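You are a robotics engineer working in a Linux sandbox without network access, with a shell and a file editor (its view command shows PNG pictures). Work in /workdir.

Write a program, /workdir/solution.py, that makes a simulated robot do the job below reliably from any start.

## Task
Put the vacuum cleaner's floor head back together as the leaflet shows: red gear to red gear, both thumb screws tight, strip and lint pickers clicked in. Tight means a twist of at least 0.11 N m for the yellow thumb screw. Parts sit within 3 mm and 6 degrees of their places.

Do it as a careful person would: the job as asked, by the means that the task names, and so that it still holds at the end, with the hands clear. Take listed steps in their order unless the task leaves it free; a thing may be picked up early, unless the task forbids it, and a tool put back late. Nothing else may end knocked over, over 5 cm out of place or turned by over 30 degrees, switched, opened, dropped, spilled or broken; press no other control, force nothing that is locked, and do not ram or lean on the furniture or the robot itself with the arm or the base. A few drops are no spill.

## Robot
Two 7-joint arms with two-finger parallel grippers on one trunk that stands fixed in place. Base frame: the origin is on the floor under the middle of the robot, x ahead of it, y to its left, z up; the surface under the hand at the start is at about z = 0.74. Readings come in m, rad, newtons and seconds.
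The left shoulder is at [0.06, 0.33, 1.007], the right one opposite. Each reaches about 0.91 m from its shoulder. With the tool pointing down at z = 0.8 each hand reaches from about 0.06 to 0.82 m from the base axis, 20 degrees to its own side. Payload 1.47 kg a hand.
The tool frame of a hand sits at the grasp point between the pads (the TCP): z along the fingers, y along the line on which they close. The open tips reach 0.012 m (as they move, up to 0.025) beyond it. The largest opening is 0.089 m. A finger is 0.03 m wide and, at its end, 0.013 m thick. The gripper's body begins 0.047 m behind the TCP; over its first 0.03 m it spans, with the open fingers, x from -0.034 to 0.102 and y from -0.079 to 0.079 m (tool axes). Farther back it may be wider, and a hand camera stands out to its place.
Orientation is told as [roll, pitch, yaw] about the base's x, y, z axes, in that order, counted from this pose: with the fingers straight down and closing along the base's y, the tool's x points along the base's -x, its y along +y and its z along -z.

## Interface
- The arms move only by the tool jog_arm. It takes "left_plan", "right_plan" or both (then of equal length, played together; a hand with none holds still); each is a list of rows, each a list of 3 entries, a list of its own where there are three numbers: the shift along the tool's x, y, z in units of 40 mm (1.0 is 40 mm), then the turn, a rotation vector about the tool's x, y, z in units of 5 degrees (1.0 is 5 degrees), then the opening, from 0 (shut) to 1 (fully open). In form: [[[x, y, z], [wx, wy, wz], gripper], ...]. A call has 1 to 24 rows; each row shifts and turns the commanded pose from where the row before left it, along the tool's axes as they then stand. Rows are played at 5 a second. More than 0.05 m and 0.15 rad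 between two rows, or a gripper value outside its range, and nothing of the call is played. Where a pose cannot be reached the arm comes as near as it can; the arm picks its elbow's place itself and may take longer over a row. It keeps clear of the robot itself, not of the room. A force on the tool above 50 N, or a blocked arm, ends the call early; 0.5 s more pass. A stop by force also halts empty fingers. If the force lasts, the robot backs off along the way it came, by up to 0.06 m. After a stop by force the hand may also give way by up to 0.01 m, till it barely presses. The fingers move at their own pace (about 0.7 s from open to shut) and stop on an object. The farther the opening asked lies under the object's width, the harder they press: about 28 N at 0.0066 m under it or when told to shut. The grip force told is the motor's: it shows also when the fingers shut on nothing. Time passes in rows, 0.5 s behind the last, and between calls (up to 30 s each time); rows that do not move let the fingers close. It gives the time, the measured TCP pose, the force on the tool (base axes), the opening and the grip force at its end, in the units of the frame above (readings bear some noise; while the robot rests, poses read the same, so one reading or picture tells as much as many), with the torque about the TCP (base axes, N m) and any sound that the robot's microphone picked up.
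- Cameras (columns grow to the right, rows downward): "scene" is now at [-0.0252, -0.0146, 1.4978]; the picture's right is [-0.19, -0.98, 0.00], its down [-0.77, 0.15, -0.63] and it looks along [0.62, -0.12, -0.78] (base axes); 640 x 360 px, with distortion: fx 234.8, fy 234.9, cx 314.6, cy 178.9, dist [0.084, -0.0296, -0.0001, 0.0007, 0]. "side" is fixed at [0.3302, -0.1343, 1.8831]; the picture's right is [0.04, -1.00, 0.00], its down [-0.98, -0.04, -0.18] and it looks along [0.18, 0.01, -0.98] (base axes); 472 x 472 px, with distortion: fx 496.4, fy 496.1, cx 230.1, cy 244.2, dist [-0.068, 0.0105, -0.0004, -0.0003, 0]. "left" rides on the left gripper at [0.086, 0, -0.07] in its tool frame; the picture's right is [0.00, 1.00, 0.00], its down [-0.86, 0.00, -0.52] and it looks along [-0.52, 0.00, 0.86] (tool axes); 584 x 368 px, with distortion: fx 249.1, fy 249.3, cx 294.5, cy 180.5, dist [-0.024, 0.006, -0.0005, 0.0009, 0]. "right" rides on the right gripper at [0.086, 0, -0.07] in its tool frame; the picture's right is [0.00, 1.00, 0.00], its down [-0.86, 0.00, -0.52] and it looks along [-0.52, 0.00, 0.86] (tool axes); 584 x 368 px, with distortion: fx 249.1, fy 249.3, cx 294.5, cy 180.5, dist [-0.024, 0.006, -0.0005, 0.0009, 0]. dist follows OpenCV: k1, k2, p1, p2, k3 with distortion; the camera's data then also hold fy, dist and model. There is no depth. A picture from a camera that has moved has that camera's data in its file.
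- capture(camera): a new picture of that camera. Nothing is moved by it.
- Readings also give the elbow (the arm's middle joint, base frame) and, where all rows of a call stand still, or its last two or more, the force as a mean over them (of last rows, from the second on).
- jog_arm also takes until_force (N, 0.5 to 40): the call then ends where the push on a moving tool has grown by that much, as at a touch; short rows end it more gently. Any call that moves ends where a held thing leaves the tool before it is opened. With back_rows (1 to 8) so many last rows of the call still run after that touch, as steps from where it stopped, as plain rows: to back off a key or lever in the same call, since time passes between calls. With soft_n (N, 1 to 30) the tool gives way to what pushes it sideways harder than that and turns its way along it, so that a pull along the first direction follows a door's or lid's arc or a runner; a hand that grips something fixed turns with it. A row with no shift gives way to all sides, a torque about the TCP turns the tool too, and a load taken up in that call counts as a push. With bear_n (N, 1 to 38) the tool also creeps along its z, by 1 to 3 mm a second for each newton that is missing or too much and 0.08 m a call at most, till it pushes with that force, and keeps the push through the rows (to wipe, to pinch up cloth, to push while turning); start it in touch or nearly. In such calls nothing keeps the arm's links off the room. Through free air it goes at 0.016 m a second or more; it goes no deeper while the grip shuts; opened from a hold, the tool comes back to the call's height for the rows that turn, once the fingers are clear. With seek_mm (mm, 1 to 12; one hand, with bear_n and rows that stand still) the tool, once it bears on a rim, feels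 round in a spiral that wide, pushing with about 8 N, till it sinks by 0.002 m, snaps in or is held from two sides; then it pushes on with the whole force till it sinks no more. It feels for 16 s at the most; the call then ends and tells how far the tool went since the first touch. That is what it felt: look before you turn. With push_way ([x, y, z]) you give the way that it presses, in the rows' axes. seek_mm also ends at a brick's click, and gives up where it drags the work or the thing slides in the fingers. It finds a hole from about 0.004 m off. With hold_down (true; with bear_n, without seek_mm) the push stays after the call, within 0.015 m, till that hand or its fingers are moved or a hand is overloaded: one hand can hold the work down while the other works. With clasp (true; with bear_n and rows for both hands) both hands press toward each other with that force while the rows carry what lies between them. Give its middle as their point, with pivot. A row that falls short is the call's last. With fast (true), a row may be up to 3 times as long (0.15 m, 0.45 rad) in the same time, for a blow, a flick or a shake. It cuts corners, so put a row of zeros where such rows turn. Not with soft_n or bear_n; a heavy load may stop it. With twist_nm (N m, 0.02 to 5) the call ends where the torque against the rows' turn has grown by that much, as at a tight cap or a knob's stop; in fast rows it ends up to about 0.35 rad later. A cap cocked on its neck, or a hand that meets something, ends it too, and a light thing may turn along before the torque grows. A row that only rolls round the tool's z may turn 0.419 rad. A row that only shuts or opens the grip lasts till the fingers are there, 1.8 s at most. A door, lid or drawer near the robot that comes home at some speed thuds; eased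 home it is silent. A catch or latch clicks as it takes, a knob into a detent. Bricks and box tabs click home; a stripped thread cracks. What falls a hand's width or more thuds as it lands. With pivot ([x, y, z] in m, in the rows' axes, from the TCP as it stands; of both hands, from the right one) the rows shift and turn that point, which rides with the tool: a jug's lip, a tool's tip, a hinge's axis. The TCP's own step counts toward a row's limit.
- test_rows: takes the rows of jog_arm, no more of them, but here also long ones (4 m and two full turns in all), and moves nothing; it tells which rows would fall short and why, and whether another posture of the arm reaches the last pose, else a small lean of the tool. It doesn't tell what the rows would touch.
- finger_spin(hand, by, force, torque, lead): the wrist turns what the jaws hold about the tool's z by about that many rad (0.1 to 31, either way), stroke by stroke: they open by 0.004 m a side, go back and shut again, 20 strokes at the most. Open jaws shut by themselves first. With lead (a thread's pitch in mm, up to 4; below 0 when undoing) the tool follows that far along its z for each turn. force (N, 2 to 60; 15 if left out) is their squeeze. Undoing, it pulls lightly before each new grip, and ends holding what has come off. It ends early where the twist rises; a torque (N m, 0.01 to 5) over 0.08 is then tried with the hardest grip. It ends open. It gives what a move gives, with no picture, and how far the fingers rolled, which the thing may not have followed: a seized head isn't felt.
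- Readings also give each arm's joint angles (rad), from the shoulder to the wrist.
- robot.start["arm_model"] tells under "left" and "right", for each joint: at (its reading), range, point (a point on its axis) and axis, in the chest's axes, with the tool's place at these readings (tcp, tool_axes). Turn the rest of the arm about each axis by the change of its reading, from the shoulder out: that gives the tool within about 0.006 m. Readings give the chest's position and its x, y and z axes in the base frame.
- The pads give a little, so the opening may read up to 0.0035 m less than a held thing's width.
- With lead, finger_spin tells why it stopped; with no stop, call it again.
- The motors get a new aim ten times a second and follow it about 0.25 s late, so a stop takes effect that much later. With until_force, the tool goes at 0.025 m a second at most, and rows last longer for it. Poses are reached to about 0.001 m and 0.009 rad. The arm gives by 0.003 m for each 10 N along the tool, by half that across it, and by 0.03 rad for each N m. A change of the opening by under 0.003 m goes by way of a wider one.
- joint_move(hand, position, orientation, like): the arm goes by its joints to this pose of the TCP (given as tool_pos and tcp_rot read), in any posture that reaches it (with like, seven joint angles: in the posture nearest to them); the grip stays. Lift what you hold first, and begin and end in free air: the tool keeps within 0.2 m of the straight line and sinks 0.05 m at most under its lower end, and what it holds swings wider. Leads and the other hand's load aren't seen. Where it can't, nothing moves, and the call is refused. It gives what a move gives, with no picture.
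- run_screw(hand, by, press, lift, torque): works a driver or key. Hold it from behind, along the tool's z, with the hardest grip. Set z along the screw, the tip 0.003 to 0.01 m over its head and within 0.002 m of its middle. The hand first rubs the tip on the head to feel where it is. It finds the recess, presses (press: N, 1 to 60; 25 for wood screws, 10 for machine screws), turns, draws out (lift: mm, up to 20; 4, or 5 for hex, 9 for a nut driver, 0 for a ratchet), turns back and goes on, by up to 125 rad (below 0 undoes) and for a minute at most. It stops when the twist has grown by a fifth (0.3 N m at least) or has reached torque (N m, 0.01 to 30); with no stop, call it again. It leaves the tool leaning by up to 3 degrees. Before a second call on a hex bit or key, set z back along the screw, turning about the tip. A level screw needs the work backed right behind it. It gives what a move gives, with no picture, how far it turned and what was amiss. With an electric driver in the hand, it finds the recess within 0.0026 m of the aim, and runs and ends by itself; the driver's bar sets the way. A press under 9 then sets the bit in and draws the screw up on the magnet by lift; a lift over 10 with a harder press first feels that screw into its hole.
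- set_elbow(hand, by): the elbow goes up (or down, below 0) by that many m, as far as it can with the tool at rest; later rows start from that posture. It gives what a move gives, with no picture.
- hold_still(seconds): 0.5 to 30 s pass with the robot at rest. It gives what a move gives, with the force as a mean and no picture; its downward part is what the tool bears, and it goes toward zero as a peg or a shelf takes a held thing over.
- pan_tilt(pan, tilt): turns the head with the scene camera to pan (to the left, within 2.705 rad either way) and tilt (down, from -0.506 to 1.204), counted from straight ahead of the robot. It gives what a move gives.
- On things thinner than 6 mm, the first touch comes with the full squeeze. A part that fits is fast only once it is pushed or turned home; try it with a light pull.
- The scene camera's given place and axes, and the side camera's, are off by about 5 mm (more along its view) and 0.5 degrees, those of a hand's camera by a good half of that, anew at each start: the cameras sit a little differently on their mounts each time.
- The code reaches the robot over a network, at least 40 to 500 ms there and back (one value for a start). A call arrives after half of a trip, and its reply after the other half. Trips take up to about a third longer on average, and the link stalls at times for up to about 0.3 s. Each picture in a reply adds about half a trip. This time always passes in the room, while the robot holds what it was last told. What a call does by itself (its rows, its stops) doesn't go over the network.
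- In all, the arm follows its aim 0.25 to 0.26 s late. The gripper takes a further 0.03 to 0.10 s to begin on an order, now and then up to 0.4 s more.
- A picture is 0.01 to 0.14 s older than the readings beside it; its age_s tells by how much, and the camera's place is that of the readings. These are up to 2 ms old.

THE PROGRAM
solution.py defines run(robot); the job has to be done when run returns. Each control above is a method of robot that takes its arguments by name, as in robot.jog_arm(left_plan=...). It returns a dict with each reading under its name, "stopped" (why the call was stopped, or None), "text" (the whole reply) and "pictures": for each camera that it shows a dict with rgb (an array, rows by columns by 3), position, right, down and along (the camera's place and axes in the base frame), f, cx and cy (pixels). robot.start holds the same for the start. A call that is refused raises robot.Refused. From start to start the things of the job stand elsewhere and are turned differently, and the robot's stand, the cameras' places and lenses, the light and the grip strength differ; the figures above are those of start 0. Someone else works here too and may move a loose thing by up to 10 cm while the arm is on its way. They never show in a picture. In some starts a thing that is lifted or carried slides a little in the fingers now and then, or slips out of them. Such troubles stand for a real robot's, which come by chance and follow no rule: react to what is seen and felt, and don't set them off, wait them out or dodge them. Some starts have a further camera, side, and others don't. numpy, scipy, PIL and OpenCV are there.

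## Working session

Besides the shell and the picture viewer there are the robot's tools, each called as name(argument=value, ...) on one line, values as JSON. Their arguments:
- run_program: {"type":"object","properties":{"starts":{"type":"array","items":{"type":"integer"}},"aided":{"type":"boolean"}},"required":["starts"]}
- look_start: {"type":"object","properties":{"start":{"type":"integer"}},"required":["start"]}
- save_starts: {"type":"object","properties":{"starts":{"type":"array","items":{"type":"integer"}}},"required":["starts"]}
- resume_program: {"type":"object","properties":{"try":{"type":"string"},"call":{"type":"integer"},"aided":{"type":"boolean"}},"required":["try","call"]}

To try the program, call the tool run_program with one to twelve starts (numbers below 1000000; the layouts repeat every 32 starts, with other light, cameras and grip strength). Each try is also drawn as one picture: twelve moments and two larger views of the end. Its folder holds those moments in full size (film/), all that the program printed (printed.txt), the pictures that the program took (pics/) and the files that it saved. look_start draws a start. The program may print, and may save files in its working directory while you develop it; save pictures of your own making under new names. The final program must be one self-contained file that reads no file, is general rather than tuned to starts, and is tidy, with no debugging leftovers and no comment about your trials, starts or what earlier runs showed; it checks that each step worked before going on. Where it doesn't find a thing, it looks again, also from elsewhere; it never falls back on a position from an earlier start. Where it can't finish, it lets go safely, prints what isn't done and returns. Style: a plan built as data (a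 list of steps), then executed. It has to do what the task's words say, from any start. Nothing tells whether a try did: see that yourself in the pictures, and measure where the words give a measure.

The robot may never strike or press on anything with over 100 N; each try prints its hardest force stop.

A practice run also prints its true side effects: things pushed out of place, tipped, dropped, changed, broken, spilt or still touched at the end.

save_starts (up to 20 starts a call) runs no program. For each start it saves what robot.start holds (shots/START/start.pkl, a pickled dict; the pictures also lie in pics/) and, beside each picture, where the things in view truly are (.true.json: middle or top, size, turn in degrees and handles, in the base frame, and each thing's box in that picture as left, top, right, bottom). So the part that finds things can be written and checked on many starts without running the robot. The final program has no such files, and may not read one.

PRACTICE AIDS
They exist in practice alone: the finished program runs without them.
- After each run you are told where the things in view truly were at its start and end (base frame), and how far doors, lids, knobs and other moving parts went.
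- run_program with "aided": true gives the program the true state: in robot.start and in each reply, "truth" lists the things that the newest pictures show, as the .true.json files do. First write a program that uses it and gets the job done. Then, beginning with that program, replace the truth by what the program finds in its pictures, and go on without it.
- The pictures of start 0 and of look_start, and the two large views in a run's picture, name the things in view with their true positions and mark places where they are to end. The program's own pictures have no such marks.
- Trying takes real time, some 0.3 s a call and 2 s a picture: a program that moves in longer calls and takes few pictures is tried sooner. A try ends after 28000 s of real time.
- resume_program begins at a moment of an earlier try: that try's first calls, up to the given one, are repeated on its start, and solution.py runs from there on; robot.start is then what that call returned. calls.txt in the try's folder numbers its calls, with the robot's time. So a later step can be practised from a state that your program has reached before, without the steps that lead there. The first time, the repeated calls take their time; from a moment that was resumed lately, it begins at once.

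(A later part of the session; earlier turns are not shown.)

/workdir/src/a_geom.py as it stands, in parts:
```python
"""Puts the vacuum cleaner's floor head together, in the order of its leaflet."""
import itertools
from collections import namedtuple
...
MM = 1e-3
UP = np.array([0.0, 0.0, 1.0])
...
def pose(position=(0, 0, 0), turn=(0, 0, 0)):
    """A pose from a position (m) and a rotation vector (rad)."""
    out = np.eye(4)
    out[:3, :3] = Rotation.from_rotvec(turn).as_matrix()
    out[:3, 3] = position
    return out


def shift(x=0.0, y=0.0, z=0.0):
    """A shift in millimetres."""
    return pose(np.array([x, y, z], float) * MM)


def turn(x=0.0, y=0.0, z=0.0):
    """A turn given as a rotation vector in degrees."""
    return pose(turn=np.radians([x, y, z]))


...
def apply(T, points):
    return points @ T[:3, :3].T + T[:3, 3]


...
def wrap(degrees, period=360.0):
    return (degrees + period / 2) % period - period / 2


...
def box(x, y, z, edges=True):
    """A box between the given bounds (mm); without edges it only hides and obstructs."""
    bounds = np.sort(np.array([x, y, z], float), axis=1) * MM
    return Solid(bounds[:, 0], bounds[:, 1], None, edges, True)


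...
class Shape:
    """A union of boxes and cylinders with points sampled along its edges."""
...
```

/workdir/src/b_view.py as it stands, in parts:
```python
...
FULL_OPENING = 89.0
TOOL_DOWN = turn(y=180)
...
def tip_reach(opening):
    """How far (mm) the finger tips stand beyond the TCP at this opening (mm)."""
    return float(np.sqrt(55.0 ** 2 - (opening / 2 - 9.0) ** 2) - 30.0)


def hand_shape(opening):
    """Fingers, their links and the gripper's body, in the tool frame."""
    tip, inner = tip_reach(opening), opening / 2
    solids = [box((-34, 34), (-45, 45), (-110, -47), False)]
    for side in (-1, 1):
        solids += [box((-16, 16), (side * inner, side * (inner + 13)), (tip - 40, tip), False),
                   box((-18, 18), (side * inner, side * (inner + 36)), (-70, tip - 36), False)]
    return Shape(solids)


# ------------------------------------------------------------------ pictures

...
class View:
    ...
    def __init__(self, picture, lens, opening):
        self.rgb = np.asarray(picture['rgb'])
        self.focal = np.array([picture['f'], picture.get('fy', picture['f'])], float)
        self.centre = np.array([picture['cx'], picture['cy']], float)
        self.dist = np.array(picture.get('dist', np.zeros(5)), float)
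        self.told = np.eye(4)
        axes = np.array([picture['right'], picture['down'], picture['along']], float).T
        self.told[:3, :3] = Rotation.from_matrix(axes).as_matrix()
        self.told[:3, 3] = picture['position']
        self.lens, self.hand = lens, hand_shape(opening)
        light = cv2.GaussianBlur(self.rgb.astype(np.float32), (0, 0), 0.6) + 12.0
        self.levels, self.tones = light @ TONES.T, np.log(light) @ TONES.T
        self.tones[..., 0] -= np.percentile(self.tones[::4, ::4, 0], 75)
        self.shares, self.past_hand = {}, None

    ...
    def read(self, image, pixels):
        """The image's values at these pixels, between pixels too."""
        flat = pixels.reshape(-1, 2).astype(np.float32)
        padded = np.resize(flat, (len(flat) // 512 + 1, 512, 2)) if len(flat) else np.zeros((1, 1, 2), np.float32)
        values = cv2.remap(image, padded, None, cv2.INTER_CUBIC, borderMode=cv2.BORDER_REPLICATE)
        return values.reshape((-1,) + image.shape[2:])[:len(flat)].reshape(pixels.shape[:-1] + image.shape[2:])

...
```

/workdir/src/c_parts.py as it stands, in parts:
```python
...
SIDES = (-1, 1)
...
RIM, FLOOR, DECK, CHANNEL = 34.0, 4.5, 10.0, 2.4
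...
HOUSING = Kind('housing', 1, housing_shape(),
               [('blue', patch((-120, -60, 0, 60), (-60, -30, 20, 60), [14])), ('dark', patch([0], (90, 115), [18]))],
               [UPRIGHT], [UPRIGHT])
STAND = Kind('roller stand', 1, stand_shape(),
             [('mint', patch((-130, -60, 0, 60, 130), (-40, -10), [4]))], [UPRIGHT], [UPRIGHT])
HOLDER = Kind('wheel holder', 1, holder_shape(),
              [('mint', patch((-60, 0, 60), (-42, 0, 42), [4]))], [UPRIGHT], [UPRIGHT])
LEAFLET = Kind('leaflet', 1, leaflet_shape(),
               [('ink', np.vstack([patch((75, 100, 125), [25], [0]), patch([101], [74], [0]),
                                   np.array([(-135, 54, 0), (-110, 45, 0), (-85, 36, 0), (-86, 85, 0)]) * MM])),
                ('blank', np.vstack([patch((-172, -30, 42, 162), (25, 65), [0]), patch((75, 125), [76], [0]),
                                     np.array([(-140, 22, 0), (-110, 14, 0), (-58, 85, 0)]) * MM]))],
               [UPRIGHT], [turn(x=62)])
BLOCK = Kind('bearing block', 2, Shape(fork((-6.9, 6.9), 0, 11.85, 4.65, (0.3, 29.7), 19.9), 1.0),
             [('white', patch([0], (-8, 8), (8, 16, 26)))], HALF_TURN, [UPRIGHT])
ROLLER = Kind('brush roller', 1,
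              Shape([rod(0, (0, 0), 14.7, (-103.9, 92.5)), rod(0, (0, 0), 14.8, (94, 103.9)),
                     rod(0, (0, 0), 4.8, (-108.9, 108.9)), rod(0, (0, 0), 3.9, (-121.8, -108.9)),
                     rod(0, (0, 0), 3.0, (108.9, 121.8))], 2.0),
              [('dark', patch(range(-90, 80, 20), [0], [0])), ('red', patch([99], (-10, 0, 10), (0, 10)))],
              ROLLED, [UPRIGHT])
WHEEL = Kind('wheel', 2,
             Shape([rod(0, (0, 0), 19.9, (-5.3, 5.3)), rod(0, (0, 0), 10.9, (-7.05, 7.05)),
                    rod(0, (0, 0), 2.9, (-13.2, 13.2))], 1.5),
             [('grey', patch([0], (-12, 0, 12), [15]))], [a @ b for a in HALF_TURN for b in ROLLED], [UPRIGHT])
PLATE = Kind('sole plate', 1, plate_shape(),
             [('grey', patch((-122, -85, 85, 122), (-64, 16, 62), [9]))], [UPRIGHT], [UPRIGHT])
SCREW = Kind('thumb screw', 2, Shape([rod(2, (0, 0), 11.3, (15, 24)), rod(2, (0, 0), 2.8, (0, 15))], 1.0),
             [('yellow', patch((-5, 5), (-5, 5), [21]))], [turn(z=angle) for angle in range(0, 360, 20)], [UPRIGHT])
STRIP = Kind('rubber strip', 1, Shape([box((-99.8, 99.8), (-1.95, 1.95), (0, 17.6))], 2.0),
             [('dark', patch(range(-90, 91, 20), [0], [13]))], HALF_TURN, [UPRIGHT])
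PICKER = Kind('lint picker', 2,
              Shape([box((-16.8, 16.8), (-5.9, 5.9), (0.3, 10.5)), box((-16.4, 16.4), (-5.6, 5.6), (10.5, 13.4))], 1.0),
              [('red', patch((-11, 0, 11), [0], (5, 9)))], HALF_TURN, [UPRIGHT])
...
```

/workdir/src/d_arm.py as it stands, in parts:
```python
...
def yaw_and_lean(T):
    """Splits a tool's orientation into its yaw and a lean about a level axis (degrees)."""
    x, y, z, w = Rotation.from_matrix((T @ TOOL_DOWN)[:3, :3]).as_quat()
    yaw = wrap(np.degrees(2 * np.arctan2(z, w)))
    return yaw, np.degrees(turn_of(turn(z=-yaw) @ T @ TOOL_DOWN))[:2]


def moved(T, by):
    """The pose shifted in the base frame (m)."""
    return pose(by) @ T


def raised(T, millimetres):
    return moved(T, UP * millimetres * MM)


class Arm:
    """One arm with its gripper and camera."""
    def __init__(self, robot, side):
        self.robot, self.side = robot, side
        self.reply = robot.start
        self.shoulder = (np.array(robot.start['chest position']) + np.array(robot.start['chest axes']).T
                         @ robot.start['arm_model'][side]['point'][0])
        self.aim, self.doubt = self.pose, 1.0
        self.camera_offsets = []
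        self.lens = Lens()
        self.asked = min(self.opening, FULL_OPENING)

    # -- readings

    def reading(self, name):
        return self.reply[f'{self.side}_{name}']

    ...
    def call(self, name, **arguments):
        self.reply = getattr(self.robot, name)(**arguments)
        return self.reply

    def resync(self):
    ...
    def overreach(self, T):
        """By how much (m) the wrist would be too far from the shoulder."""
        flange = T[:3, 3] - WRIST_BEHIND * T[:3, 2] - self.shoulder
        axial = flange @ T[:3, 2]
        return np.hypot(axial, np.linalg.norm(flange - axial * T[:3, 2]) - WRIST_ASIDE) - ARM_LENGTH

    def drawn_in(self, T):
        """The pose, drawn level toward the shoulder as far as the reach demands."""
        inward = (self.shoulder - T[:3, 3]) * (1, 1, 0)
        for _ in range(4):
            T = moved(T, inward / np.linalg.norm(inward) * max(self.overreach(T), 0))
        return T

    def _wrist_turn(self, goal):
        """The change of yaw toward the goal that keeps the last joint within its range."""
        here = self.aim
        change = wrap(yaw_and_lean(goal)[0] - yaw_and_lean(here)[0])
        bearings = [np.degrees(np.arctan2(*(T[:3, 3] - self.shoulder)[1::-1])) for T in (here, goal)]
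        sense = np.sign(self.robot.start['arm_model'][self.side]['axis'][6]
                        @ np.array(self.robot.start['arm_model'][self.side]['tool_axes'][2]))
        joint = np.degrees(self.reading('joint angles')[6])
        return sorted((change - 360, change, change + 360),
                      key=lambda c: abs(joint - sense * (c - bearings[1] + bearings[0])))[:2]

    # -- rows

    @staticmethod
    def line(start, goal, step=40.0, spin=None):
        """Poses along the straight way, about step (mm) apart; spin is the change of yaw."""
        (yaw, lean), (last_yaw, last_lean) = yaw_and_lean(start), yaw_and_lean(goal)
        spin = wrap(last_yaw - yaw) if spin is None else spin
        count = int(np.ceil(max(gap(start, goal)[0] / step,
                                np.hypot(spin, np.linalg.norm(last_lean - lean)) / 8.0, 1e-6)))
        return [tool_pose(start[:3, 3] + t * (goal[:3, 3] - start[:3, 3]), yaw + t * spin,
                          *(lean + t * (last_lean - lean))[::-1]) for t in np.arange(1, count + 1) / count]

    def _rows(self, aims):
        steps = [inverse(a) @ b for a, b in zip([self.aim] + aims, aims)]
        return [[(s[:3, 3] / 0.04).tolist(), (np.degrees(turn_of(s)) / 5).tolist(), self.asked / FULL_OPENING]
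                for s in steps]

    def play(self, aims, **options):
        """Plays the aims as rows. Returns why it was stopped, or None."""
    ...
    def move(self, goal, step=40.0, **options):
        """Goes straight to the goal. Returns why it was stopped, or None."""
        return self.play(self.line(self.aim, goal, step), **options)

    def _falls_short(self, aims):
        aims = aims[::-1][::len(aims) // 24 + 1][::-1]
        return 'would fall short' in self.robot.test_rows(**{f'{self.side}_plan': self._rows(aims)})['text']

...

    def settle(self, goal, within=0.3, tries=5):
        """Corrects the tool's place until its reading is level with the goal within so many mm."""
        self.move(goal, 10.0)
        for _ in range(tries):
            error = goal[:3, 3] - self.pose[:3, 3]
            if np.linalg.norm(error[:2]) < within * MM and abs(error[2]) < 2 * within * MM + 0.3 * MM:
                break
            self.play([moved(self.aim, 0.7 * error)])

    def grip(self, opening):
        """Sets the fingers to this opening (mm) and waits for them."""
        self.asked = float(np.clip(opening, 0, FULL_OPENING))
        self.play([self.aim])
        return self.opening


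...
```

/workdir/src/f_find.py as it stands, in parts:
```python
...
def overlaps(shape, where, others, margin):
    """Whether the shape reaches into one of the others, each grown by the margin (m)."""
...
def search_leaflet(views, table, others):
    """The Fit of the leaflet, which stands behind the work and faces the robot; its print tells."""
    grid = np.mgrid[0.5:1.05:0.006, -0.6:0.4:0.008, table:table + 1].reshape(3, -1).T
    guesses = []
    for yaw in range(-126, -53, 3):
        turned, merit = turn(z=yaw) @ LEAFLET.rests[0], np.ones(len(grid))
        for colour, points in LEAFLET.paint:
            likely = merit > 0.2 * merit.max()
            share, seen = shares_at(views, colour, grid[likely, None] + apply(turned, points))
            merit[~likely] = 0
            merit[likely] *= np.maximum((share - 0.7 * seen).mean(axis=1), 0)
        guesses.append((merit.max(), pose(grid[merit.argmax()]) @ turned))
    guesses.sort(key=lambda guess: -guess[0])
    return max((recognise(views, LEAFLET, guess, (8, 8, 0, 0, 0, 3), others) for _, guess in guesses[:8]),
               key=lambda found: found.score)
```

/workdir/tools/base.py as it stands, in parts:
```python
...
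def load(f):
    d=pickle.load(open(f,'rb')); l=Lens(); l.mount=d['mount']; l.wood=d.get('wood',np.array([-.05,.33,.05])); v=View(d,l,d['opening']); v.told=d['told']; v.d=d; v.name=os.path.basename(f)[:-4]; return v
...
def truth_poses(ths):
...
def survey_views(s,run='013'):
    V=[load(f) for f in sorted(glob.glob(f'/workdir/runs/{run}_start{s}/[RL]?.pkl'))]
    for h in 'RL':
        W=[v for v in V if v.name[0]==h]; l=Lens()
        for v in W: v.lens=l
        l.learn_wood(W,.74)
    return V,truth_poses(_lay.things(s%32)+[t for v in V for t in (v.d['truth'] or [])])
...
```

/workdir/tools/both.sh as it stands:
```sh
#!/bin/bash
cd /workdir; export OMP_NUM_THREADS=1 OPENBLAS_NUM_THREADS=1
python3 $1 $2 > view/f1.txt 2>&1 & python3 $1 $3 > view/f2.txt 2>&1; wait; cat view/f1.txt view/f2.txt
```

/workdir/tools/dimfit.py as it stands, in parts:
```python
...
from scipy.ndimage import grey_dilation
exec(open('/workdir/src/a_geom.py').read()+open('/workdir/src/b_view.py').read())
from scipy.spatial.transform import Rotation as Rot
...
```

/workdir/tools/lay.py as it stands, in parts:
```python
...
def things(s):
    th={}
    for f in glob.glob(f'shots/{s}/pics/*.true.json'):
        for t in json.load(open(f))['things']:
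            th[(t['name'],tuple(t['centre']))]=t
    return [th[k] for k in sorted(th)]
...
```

```bash
cd /workdir
sed -i 's/likely = merit > 0.2 \* merit.max()/likely = merit >= 0.2 * merit.max()/' src/f_find.py
python3 - <<'E'
import pickle
d=pickle.load(open('/workdir/shots/0/start.pkl','rb')); m=d['arm_model']['left']; print(m['range']); print(m['point'])
s=open('/workdir/src/b_view.py').read()
old=s[s.index("def hand_shape"):s.index("# ------------------------------------------------------------------ pictures")]
new='''@functools.lru_cache(maxsize=None)
def hand_shape(opening):
    """Fingers, their links, the gripper's body, its camera and the wrist, in the tool frame."""
    tip, inner = tip_reach(opening), opening / 2
    solids = [box((-36, 36), (-50, 50), (-260, -47)), box((36, 104), (-26, 26), (-130, -47))]
    for side in (-1, 1):
        solids += [box((-15, 15), (side * inner, side * (inner + 13)), (tip - 40, tip)),
                   box((-18, 18), (side * inner, side * (inner + 35)), (-70, tip - 36))]
    return Shape(solids, 4.0)


@functools.lru_cache(maxsize=None)
def hand_in_view(opening):
    """The part of the hand that its own camera sees."""
    solids = hand_shape(opening).solids
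    return Shape([solid._replace(edges=False) for solid in solids[:1] + solids[2:]])


'''
s=s.replace(old,new).replace("lens, hand_shape(opening)","lens, hand_in_view(min(round(opening), FULL_OPENING))")
open('/workdir/src/b_view.py','w').write(s)
s=open('/workdir/src/a_geom.py').read()
s=s.replace("import itertools","import functools\nimport itertools")
open('/workdir/src/a_geom.py','w').write(s)

s=open('/workdir/src/d_arm.py').read()
old=s[s.index("    def _wrist_turn"):s.index("    # -- rows")]
new='''    def _wrist_turns(self, goal):
        """Changes of yaw that lead to the goal, first those that keep the last joint off its ends."""
        change = wrap(yaw_and_lean(goal)[0] - yaw_and_lean(self.aim)[0])
        here, there = (np.degrees(np.arctan2(*(T[:3, 3] - self.shoulder)[1::-1])) for T in (self.aim, goal))
        model = self.robot.start['arm_model'][self.side]
        sense = np.sign(np.dot(model['axis'][6], model['tool_axes'][2]))
        low, high = np.degrees(model['range'][6])
        joint = np.degrees(self.reading('joint angles')[6]) - (low + high) / 2

        def bother(spin):
            return abs(spin) + 10 * max(abs(joint - sense * (spin - there + here)) - (high - low) / 2 + 60, 0)

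        return sorted((change, change - np.copysign(360, change)), key=bother)

'''
s=s.replace(old,new)
old=s[s.index("    def _falls_short"):s.index("    def settle")]
new='''    def can_follow(self, aims):
        aims = aims[::-1][::(len(aims) - 1) // 24 + 1][::-1]
        try:
            return 'would fall short' not in self.robot.test_rows(**{f'{self.side}_plan': self._rows(aims)})['text']
        except self.robot.Refused:
            return False

    def routes(self, goal, height, back=np.inf):
        """Ways to the goal over the height that cross no farther out than x = back.

        Each is three lists of aims: the rise, the way across and the descent.
        """
        up, over = (self.drawn_in(moved(T, UP * max(height - T[2, 3], 0))) for T in (self.aim, goal))
        first, second = (moved(T, (min(back - T[0, 3], 0), 0, 0)) for T in (up, over))
        for spin in self._wrist_turns(goal):
            across = self.line(up, first) + self.line(first, second, 38.0, spin) + self.line(second, over)
            yield self.line(self.aim, up), [self.drawn_in(T) for T in across], self.line(over, goal, 25.0)

'''
s=s.replace(old,new)
s=s.replace("np.linalg.norm(last_lean - lean)) / 8.0, 1e-6)))","np.linalg.norm(last_lean - lean)) / 8.0) - 1e-6))")
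s=s.replace("        self.asked = min(self.opening, FULL_OPENING)\n","        self.asked = min(self.opening, FULL_OPENING)\n        self.load = None\n        self.heard = ''\n")
s=s.replace("""        self.reply = getattr(self.robot, name)(**arguments)
""","""        self.reply = getattr(self.robot, name)(**arguments)
        self.heard += ' '.join(line for line in self.reply['text'].splitlines() if line.startswith('heard'))
""")
s=s.replace('''    def grip(self''','''    def bear(self, force, seconds=1.0, **options):
        """Pushes straight down with this force (N)."""
        self.play([self.aim] * round(5 * seconds), bear_n=force, push_way=(-self.aim[2, :3]).tolist(), **options)

    def grip(self''')
open('/workdir/src/d_arm.py','w').write(s)
E
cat > src/g_plan.py <<'E'


# ------------------------------------------------------------------ choosing hand and grasp

Grasp = namedtuple('Grasp', 'tool width cost')            # tool: its pose in the part's frame
Hold = namedtuple('Hold', 'tool stop cost')               # likewise; stop: mm short of the part's place
Move = namedtuple('Move', 'cost arm thing grasp hold')
LEANS = (0, 10, -10, 20, -20, 30, -30, 40)
MOST_LEAN = 45.0
SPARE_OPENING = (14, 8)


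def grasps(anchor, width, inset, yaws=(0, 180), leans=LEANS, slides=(0,), cost=0.0):
    """Grasps whose pads cover the anchor, inset mm from their tips, slid and leant along the pads."""
    return [Grasp(shift(*anchor) @ turn(z=yaw) @ turn(y=lean) @ shift(slide, 0, tip_reach(width) - inset) @ TOOL_DOWN,
                  width, cost + abs(lean) / 10 + abs(slide) / 8)
            for yaw in yaws for lean in leans for slide in slides]


def off_centre(distance, y, z, width, inset, cost=0.0):
    """Grasps of a long part from which the camera sees its nearer end."""
    return [grasp for side, yaw in ((-1, 0), (1, 180))
            for grasp in grasps((side * distance, y, z), width, inset, [yaw], LEANS[:5], cost=cost)]


SLIDES = (0, 3, -3, 7, -7)
GRASPS = {
    BLOCK.name: (grasps((0, 0, 25), 23.7, 4.3, slides=SLIDES) + grasps((0, 0, 26.5), 23.7, 3, slides=SLIDES, cost=1)
                 + grasps((0, 0, 24), 13.8, 5, (90, 270), slides=SLIDES, cost=2)),
    ROLLER.name: off_centre(42, 0, 0, 29.5, 5) + off_centre(15, 0, 0, 29.5, 5, 2) + off_centre(42, 0, 0, 29.5, 2.5, 2),
    WHEEL.name: grasps((0, 0, 9), 14, 3, (90,), [0]) + grasps((0, 0, 11), 14, 2.5, (90,), [0], cost=2),
    PLATE.name: off_centre(45, CHANNEL, 14.5, 11.5, 3.3) + off_centre(20, CHANNEL, 14.5, 11.5, 3.3, 2),
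    SCREW.name: grasps((0, 0, 19.5), 22.4, 3.5, [0], slides=(0, 5, -5)),
    STRIP.name: off_centre(25, 0, 14.5, 4, 3.7) + off_centre(0, 0, 14.5, 4, 3.7, 2),
    PICKER.name: (grasps((0, 0, 8), 11.8, 3.3, slides=(0, 7, -7)) + grasps((0, 0, 9), 11.8, 1, slides=SLIDES, cost=1.5)
                  + grasps((0, 0, 8), 33.6, 3.3, (90, 270), slides=SLIDES, cost=2))}


def lean_of(tool):
    return np.degrees(np.arccos(np.clip(-tool[2, 2], -1, 1)))


def touches(shape, where, others, margin):
    """Whether a shape comes within the margin (mm) of one of the others."""
    return overlaps(shape, where, others, margin * MM) or any(
        overlaps(other, place, [(shape, where)], margin * MM) for other, place in others)


def hand_fits(tool, opening, table, others, margin):
    hand = hand_shape(round(opening))
    return apply(tool, hand.points)[:, 2].min() > table + 1.5 * MM and not touches(hand, tool, others, margin)


def reachable(arm, where, tools):
    """Those of the tool poses in a part's frame that the arm reaches, with their costs, cheapest first."""
    found = []
    for tool in tools:
        goal = where @ tool
        lean = lean_of(goal)
        if lean <= MOST_LEAN and np.linalg.norm((goal[:3, 3] - arm.shoulder)[:2]) > 0.2:
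            spare = -max(arm.overreach(goal), arm.overreach(raised(goal, 25))) / MM
            if spare > 3:
                found.append((lean / 10 + max(25 - spare, 0) / 8, tool))
    return sorted(found, key=lambda pair: pair[0])


def hold_to_take(arm, thing, grasp, table, others):
    """The best Hold that takes the thing with this grasp, or None; its stop is the opening to come with."""
    best = None
    for cost, tool in reachable(arm, thing.pose, [alike @ grasp.tool for alike in thing.kind.alike])[:18]:
        goal = thing.pose @ tool
        for extra, spare, margin in ((0, SPARE_OPENING[0], 4), (0.3, SPARE_OPENING[0], 1.2), (1, SPARE_OPENING[1], 1.2)):
            if (best is None or cost + extra < best.cost) and hand_fits(goal, grasp.width + spare, table, others, margin) \
                    and not touches(hand_shape(round(grasp.width + spare)), goal, [thing.body], 0):
                best = Hold(tool, grasp.width + spare, cost + extra)
    return best


def hold_to_place(arm, kind, tool, width, place, let_go, table, others):
    """The best Hold that brings a part, held as the tool pose tells, to within let_go mm of a place."""
    best = None
    for cost, turned in reachable(arm, place, [alike @ tool for alike in kind.alike])[:18]:
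        for stop in np.linspace(0, let_go, 3 if let_go else 1):
            if (best is None or cost + stop / 8 < best.cost) and hand_fits(
                    raised(place @ turned, stop), width + 2, table, others, 1.0):
                best = Hold(turned, stop, cost + stop / 8)
    return best


def moves(arms, thing, place, let_go, table, others):
    """The cheapest Move of each arm that brings the thing to the place in one go, the best first."""
    found = []
    for arm in arms:
        best = None
        for grasp in sorted(GRASPS[thing.kind.name], key=lambda g: g.cost):
            if best and best.cost < grasp.cost:
                break
            tools = [alike @ grasp.tool for alike in thing.kind.alike]
            ends = [reachable(arm, where, tools) for where in (thing.pose, place)]
            if not all(ends) or (best and best.cost < grasp.cost + sum(end[0][0] for end in ends)):
                continue
            put = hold_to_place(arm, thing.kind, grasp.tool, grasp.width, place, let_go, table, others)
            take = put and hold_to_take(arm, thing, grasp, table, others)
            if take and (best is None or grasp.cost + take.cost + put.cost < best.cost):
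                best = Move(grasp.cost + take.cost + put.cost, arm, thing, grasp, take)
        found += [best] if best else []
    return sorted(found, key=lambda move: move.cost)
E
cat > tools/t_plan.py <<'E'
exec(open('/workdir/tools/base.py').read())
import time
KK=dict(housing=HOUSING,leaflet=LEAFLET,plate=PLATE,stand=STAND,holder=HOLDER,roller=ROLLER,strip=STRIP,wheel=WHEEL,screw=SCREW,picker=PICKER,block=BLOCK)
class Th:
    def __init__(s,k,p): s.kind,s.pose=k,p
    @property
    def body(s): return s.kind.shape,s.pose
class Rb: pass
steps=[(BLOCK,[shift(s*117,-36.5,4.5) for s in SIDES],7),(ROLLER,[shift(0,-36.5,28.5)],4),(WHEEL,[shift(s*55,41.45,30.2) for s in SIDES],3),(PLATE,[shift(z=27)],3),
 (SCREW,[shift(s*111,41.45,22+6) for s in SIDES],4),(STRIP,[shift(0,2.4,37)],0),(PICKER,[shift(s*21.4,41.45,37) for s in SIDES],0)]
for s in map(int,sys.argv[1:]):
    rb=Rb(); rb.start=pickle.load(open(f'/workdir/shots/{s}/start.pkl','rb')); arms=[Arm(rb,h) for h in('right','left')]
    T=survey_views(s)[1] if s<12 else truth_poses(_lay.things(s))
    if 'leaflet' not in T: T['leaflet']=[pose((T['roller'][0][0,3]+(.06 if s!=27 else .015),T['roller'][0][1,3]-.05,.74))@turn(z=-90)] if s!=16 else []
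    th=[Th(KK[n],t@KK[n].rests[0]) for n in T for t in T[n]]; H=T['housing'][0]; out=[]; t0=time.time()
    for k,seats,lg in steps:
        parts=[t for t in th if t.kind is k]
        M={(i,j):(moves(arms,p,H@x,lg,.74,[o.body for o in th if o is not p])+[None])[0] for i,p in enumerate(parts) for j,x in enumerate(seats)}
        if len(parts)<len(seats): continue
        perm=min(itertools.permutations(range(len(seats))),key=lambda q:sum(M[i,j].cost if M[i,j] else 30 for i,j in enumerate(q)))
        out.append(k.name.split()[-1][:3]+':'+','.join(f"{M[i,j].arm.side[0]}{M[i,j].cost:.0f}" if M[i,j] else 'XXX' for i,j in enumerate(perm)))
        for i,j in enumerate(perm): parts[i].pose=H@seats[j]
    print(s,' '.join(out),'%.0fs'%(time.time()-t0),flush=True)
E
tools/both.sh tools/t_plan.py "$(seq 0 15)" "$(seq 16 31)"
```

```text
[[-3.05433, 3.05433], [-2.02458, 2.05949], [-3.05433, 3.05433], [-0.05236, 3.15905], [-3.05433, 3.05433], [-1.65806, 3.10669], [-3.05433, 3.05433]]
[[0.06, 0.33, 0.0], [0.06, 0.33, 0.0], [0.0018, 0.3777, 0.2832], [0.048, 0.3565, 0.2962], [0.3626, 0.204, 0.2634], [0.3626, 0.204, 0.2634], [0.4305, 0.1698, 0.1664]]
0 blo:r1,l0 rol:r1 whe:l0,l1 pla:r0 scr:l0,l6 str:r0 pic:r0,l0 4s
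1 blo:l0,l1 rol:r0 whe:r0,r0 pla:r0 scr:r0,r0 str:r0 pic:r0,r0 5s
2 blo:r1,l2 rol:r1 whe:l2,l3 pla:r0 scr:l0,r2 str:r0 pic:r1,l0 5s
3 blo:l0,r6 rol:r0 whe:r0,l0 pla:r0 scr:r0,l5 str:r0 pic:r0,r0 7s
4 blo:r0,r1 rol:r0 whe:r0,r0 pla:r0 scr:r1,r9 str:r0 pic:r0,r0 4s
5 blo:r1,l3 rol:r1 whe:r1,l0 pla:r0 scr:r6,l0 str:r0 pic:r0,l0 5s
6 blo:r9,l1 rol:r0 whe:r0,l0 pla:r0 scr:r0,r0 str:r0 pic:r0,l4 7s
7 blo:r0,r1 rol:r4 whe:l0,l0 pla:r0 scr:l0,r0 str:r0 pic:r0,r0 4s
8 blo:r1,r15 rol:r2 whe:l0,l2 pla:r0 scr:r0,l2 str:r0 pic:r0,r0 5s
9 blo:r1,l0 rol:r0 whe:r0,r0 pla:r0 scr:r0,l0 str:r0 pic:r0,r0 5s
10 blo:r1,l0 rol:r0 whe:r0,r0 pla:r0 scr:r0,l0 str:r0 pic:l3,l7 5s
11 blo:l0,l9 rol:r1 whe:l0,r2 pla:r0 scr:r0,l6 str:r0 pic:r0,r0 5s
12 blo:r0,l1 rol:r0 whe:l0,l0 pla:r0 scr:r0,l0 str:r0 pic:r0,l0 4s
13 blo:l0,XXX rol:r1 whe:r0,l0 pla:r0 scr:r0,l0 str:r0 pic:r0,l7 4s
14 blo:r1,l0 rol:r1 whe:l0,r1 pla:r0 scr:r3,l3 str:r0 pic:r0,l0 3s
15 blo:r0,r1 rol:r0 whe:l0,r0 pla:r0 scr:r0,l0 str:r0 pic:r0,r0 3s
16 blo:r1,l0 rol:r0 whe:l0,l0 pla:r0 scr:l0,l3 str:r0 pic:r0,r1 3s
17 blo:r0,l1 rol:r1 whe:l0,l0 pla:r0 scr:r0,l0 str:r0 pic:r0,l0 3s
18 blo:r1,l0 rol:r2 whe:l0,r4 pla:r0 scr:r0,l0 str:XXX pic:r0,l13 5s
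19 blo:r0,r1 rol:r0 whe:r0,r0 pla:r0 scr:r0,r0 str:r0 pic:r0,r0 3s
20 blo:r0,l4 rol:r0 whe:l0,l0 pla:r0 scr:r0,l0 str:r0 pic:l0,l1 4s
21 blo:r0,r1 rol:r1 whe:l1,l2 pla:r0 scr:l0,l6 str:r0 pic:r0,l0 5s
22 blo:l1,r16 rol:r1 whe:l2,l0 pla:r0 scr:r0,l3 str:r0 pic:r0,r0 4s
23 blo:r0,l1 rol:r0 whe:l0,l0 pla:r0 scr:r0,l0 str:r0 pic:l0,l2 3s
24 blo:r0,r1 rol:r0 whe:l0,l0 pla:r0 scr:r0,l0 str:r0 pic:l0,l0 3s
25 blo:r0,l1 rol:r2 whe:l0,l0 pla:r0 scr:r0,l3 str:r1 pic:r0,r0 4s
26 blo:r0,r1 rol:r2 whe:l0,l1 pla:r0 scr:l0,l4 str:r1 pic:r0,l4 4s
27 blo:l0,l4 rol:XXX whe:l0,l0 pla:r0 scr:r0,r0 str:r0 pic:r0,l0 6s
28 blo:l0,r1 rol:r1 whe:r3,l0 pla:r0 scr:l0,l7 str:r0 pic:r0,l0 11s
29 blo:l0,l7 rol:r1 whe:l0,l2 pla:r0 scr:r0,l2 str:r0 pic:r0,r0 4s
30 blo:r0,r1 rol:r0 whe:r0,r0 pla:r0 scr:r0,r0 str:r0 pic:r0,r0 3s
31 blo:r0,r1 rol:r1 whe:l0,l0 pla:r0 scr:l0,r0 str:r0 pic:r0,l0 3s
```

```bash
cd /workdir && ls -la . src exp tools && cat mk.sh && wc -l src/*.py
```

```text
.:
total 88
drwxr-xr-x 10 agent agent  4096 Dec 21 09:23 .
drwxr-xr-x 22 root  root   4096 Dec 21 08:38 ..
drwxr-xr-x  2 agent agent  4096 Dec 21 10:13 exp
-rwxr-xr-x  1 agent agent   141 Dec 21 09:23 mk.sh
drwxr-xr-x  2 agent agent  4096 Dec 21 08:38 pics
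drwxr-xr-x 25 agent agent  4096 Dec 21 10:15 runs
drwxr-xr-x 34 agent agent  4096 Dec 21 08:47 shots
-rw-r--r--  1 agent agent 35166 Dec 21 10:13 solution.py
drwxr-xr-x  2 agent agent  4096 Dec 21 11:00 src
drwxr-xr-x  3 agent agent  4096 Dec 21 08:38 start0
drwxr-xr-x  2 agent agent  4096 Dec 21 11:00 tools
drwxr-xr-x  2 agent agent  4096 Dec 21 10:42 view

exp:
total 68
drwxr-xr-x  2 agent agent 4096 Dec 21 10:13 .
drwxr-xr-x 10 agent agent 4096 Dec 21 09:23 ..
-rw-r--r--  1 agent agent 1211 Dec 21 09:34 dev.py
-rw-r--r--  1 agent agent  480 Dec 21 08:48 e1.py
-rw-r--r--  1 agent agent 2131 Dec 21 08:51 e2.py
-rw-r--r--  1 agent agent 1129 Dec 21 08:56 e3.py
-rw-r--r--  1 agent agent 1855 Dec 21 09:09 e4.py
-rw-r--r--  1 agent agent 1717 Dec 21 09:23 e5.py
-rw-r--r--  1 agent agent 2811 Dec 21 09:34 e6.py
-rw-r--r--  1 agent agent 4962 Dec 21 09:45 e7.py
-rw-r--r--  1 agent agent 3182 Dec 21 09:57 e8.py
-rw-r--r--  1 agent agent  477 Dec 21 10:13 e9.py
-rw-r--r--  1 agent agent 3154 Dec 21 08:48 lib.py
-rw-r--r--  1 agent agent  480 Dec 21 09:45 res30.txt
-rw-r--r--  1 agent agent 2605 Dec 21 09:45 s30.txt
-rw-r--r--  1 agent agent 2360 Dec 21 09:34 x.py

src:
total 76
drwxr-xr-x  2 agent agent 4096 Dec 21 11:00 .
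drwxr-xr-x 10 agent agent 4096 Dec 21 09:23 ..
-rw-r--r--  1 agent agent 8674 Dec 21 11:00 a_geom.py
-rw-r--r--  1 agent agent 8938 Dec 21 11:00 b_view.py
-rw-r--r--  1 agent agent 6324 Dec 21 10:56 c_parts.py
-rw-r--r--  1 agent agent 8546 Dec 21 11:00 d_arm.py
-rw-r--r--  1 agent agent 5481 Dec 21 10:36 e_fit.py
-rw-r--r--  1 agent agent 8028 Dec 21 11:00 f_find.py
-rw-r--r--  1 agent agent 5642 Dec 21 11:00 g_plan.py

tools:
total 76
drwxr-xr-x  2 agent agent 4096 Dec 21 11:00 .
drwxr-xr-x 10 agent agent 4096 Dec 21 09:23 ..
-rw-r--r--  1 agent agent 2703 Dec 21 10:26 base.py
-rwxr-xr-x  1 agent agent  176 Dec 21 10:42 both.sh
-rw-r--r--  1 agent agent 3667 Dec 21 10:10 dimfit.py
-rw-r--r--  1 agent agent  805 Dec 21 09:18 fit7.py
-rw-r--r--  1 agent agent 2127 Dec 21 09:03 fit_h.py
-rw-r--r--  1 agent agent  869 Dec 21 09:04 fit_h2.py
-rw-r--r--  1 agent agent 1082 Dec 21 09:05 fit_h3.py
-rw-r--r--  1 agent agent 4243 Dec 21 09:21 fit_p.py
-rw-r--r--  1 agent agent 1155 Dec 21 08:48 lay.py
-rw-r--r--  1 agent agent  793 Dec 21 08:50 mont.py
-rw-r--r--  1 agent agent 1124 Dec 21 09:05 off.py
-rw-r--r--  1 agent agent 1104 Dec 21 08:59 ortho.py
-rw-r--r--  1 agent agent  743 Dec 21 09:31 pk.py
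-rw-r--r--  1 agent agent  439 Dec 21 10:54 t.py
-rw-r--r--  1 agent agent 1949 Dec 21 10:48 t_find.py
-rw-r--r--  1 agent agent 1774 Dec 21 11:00 t_plan.py
#!/bin/bash
cd /workdir; cat src/[a-e]_*.py exp/dev.py exp/x.py exp/$1.py > solution.py; python3 -c "exec(open('solution.py').read())"; date
  207 src/a_geom.py
  179 src/b_view.py
  115 src/c_parts.py
  199 src/d_arm.py
  114 src/e_fit.py
  157 src/f_find.py
  107 src/g_plan.py
 1078 total
```

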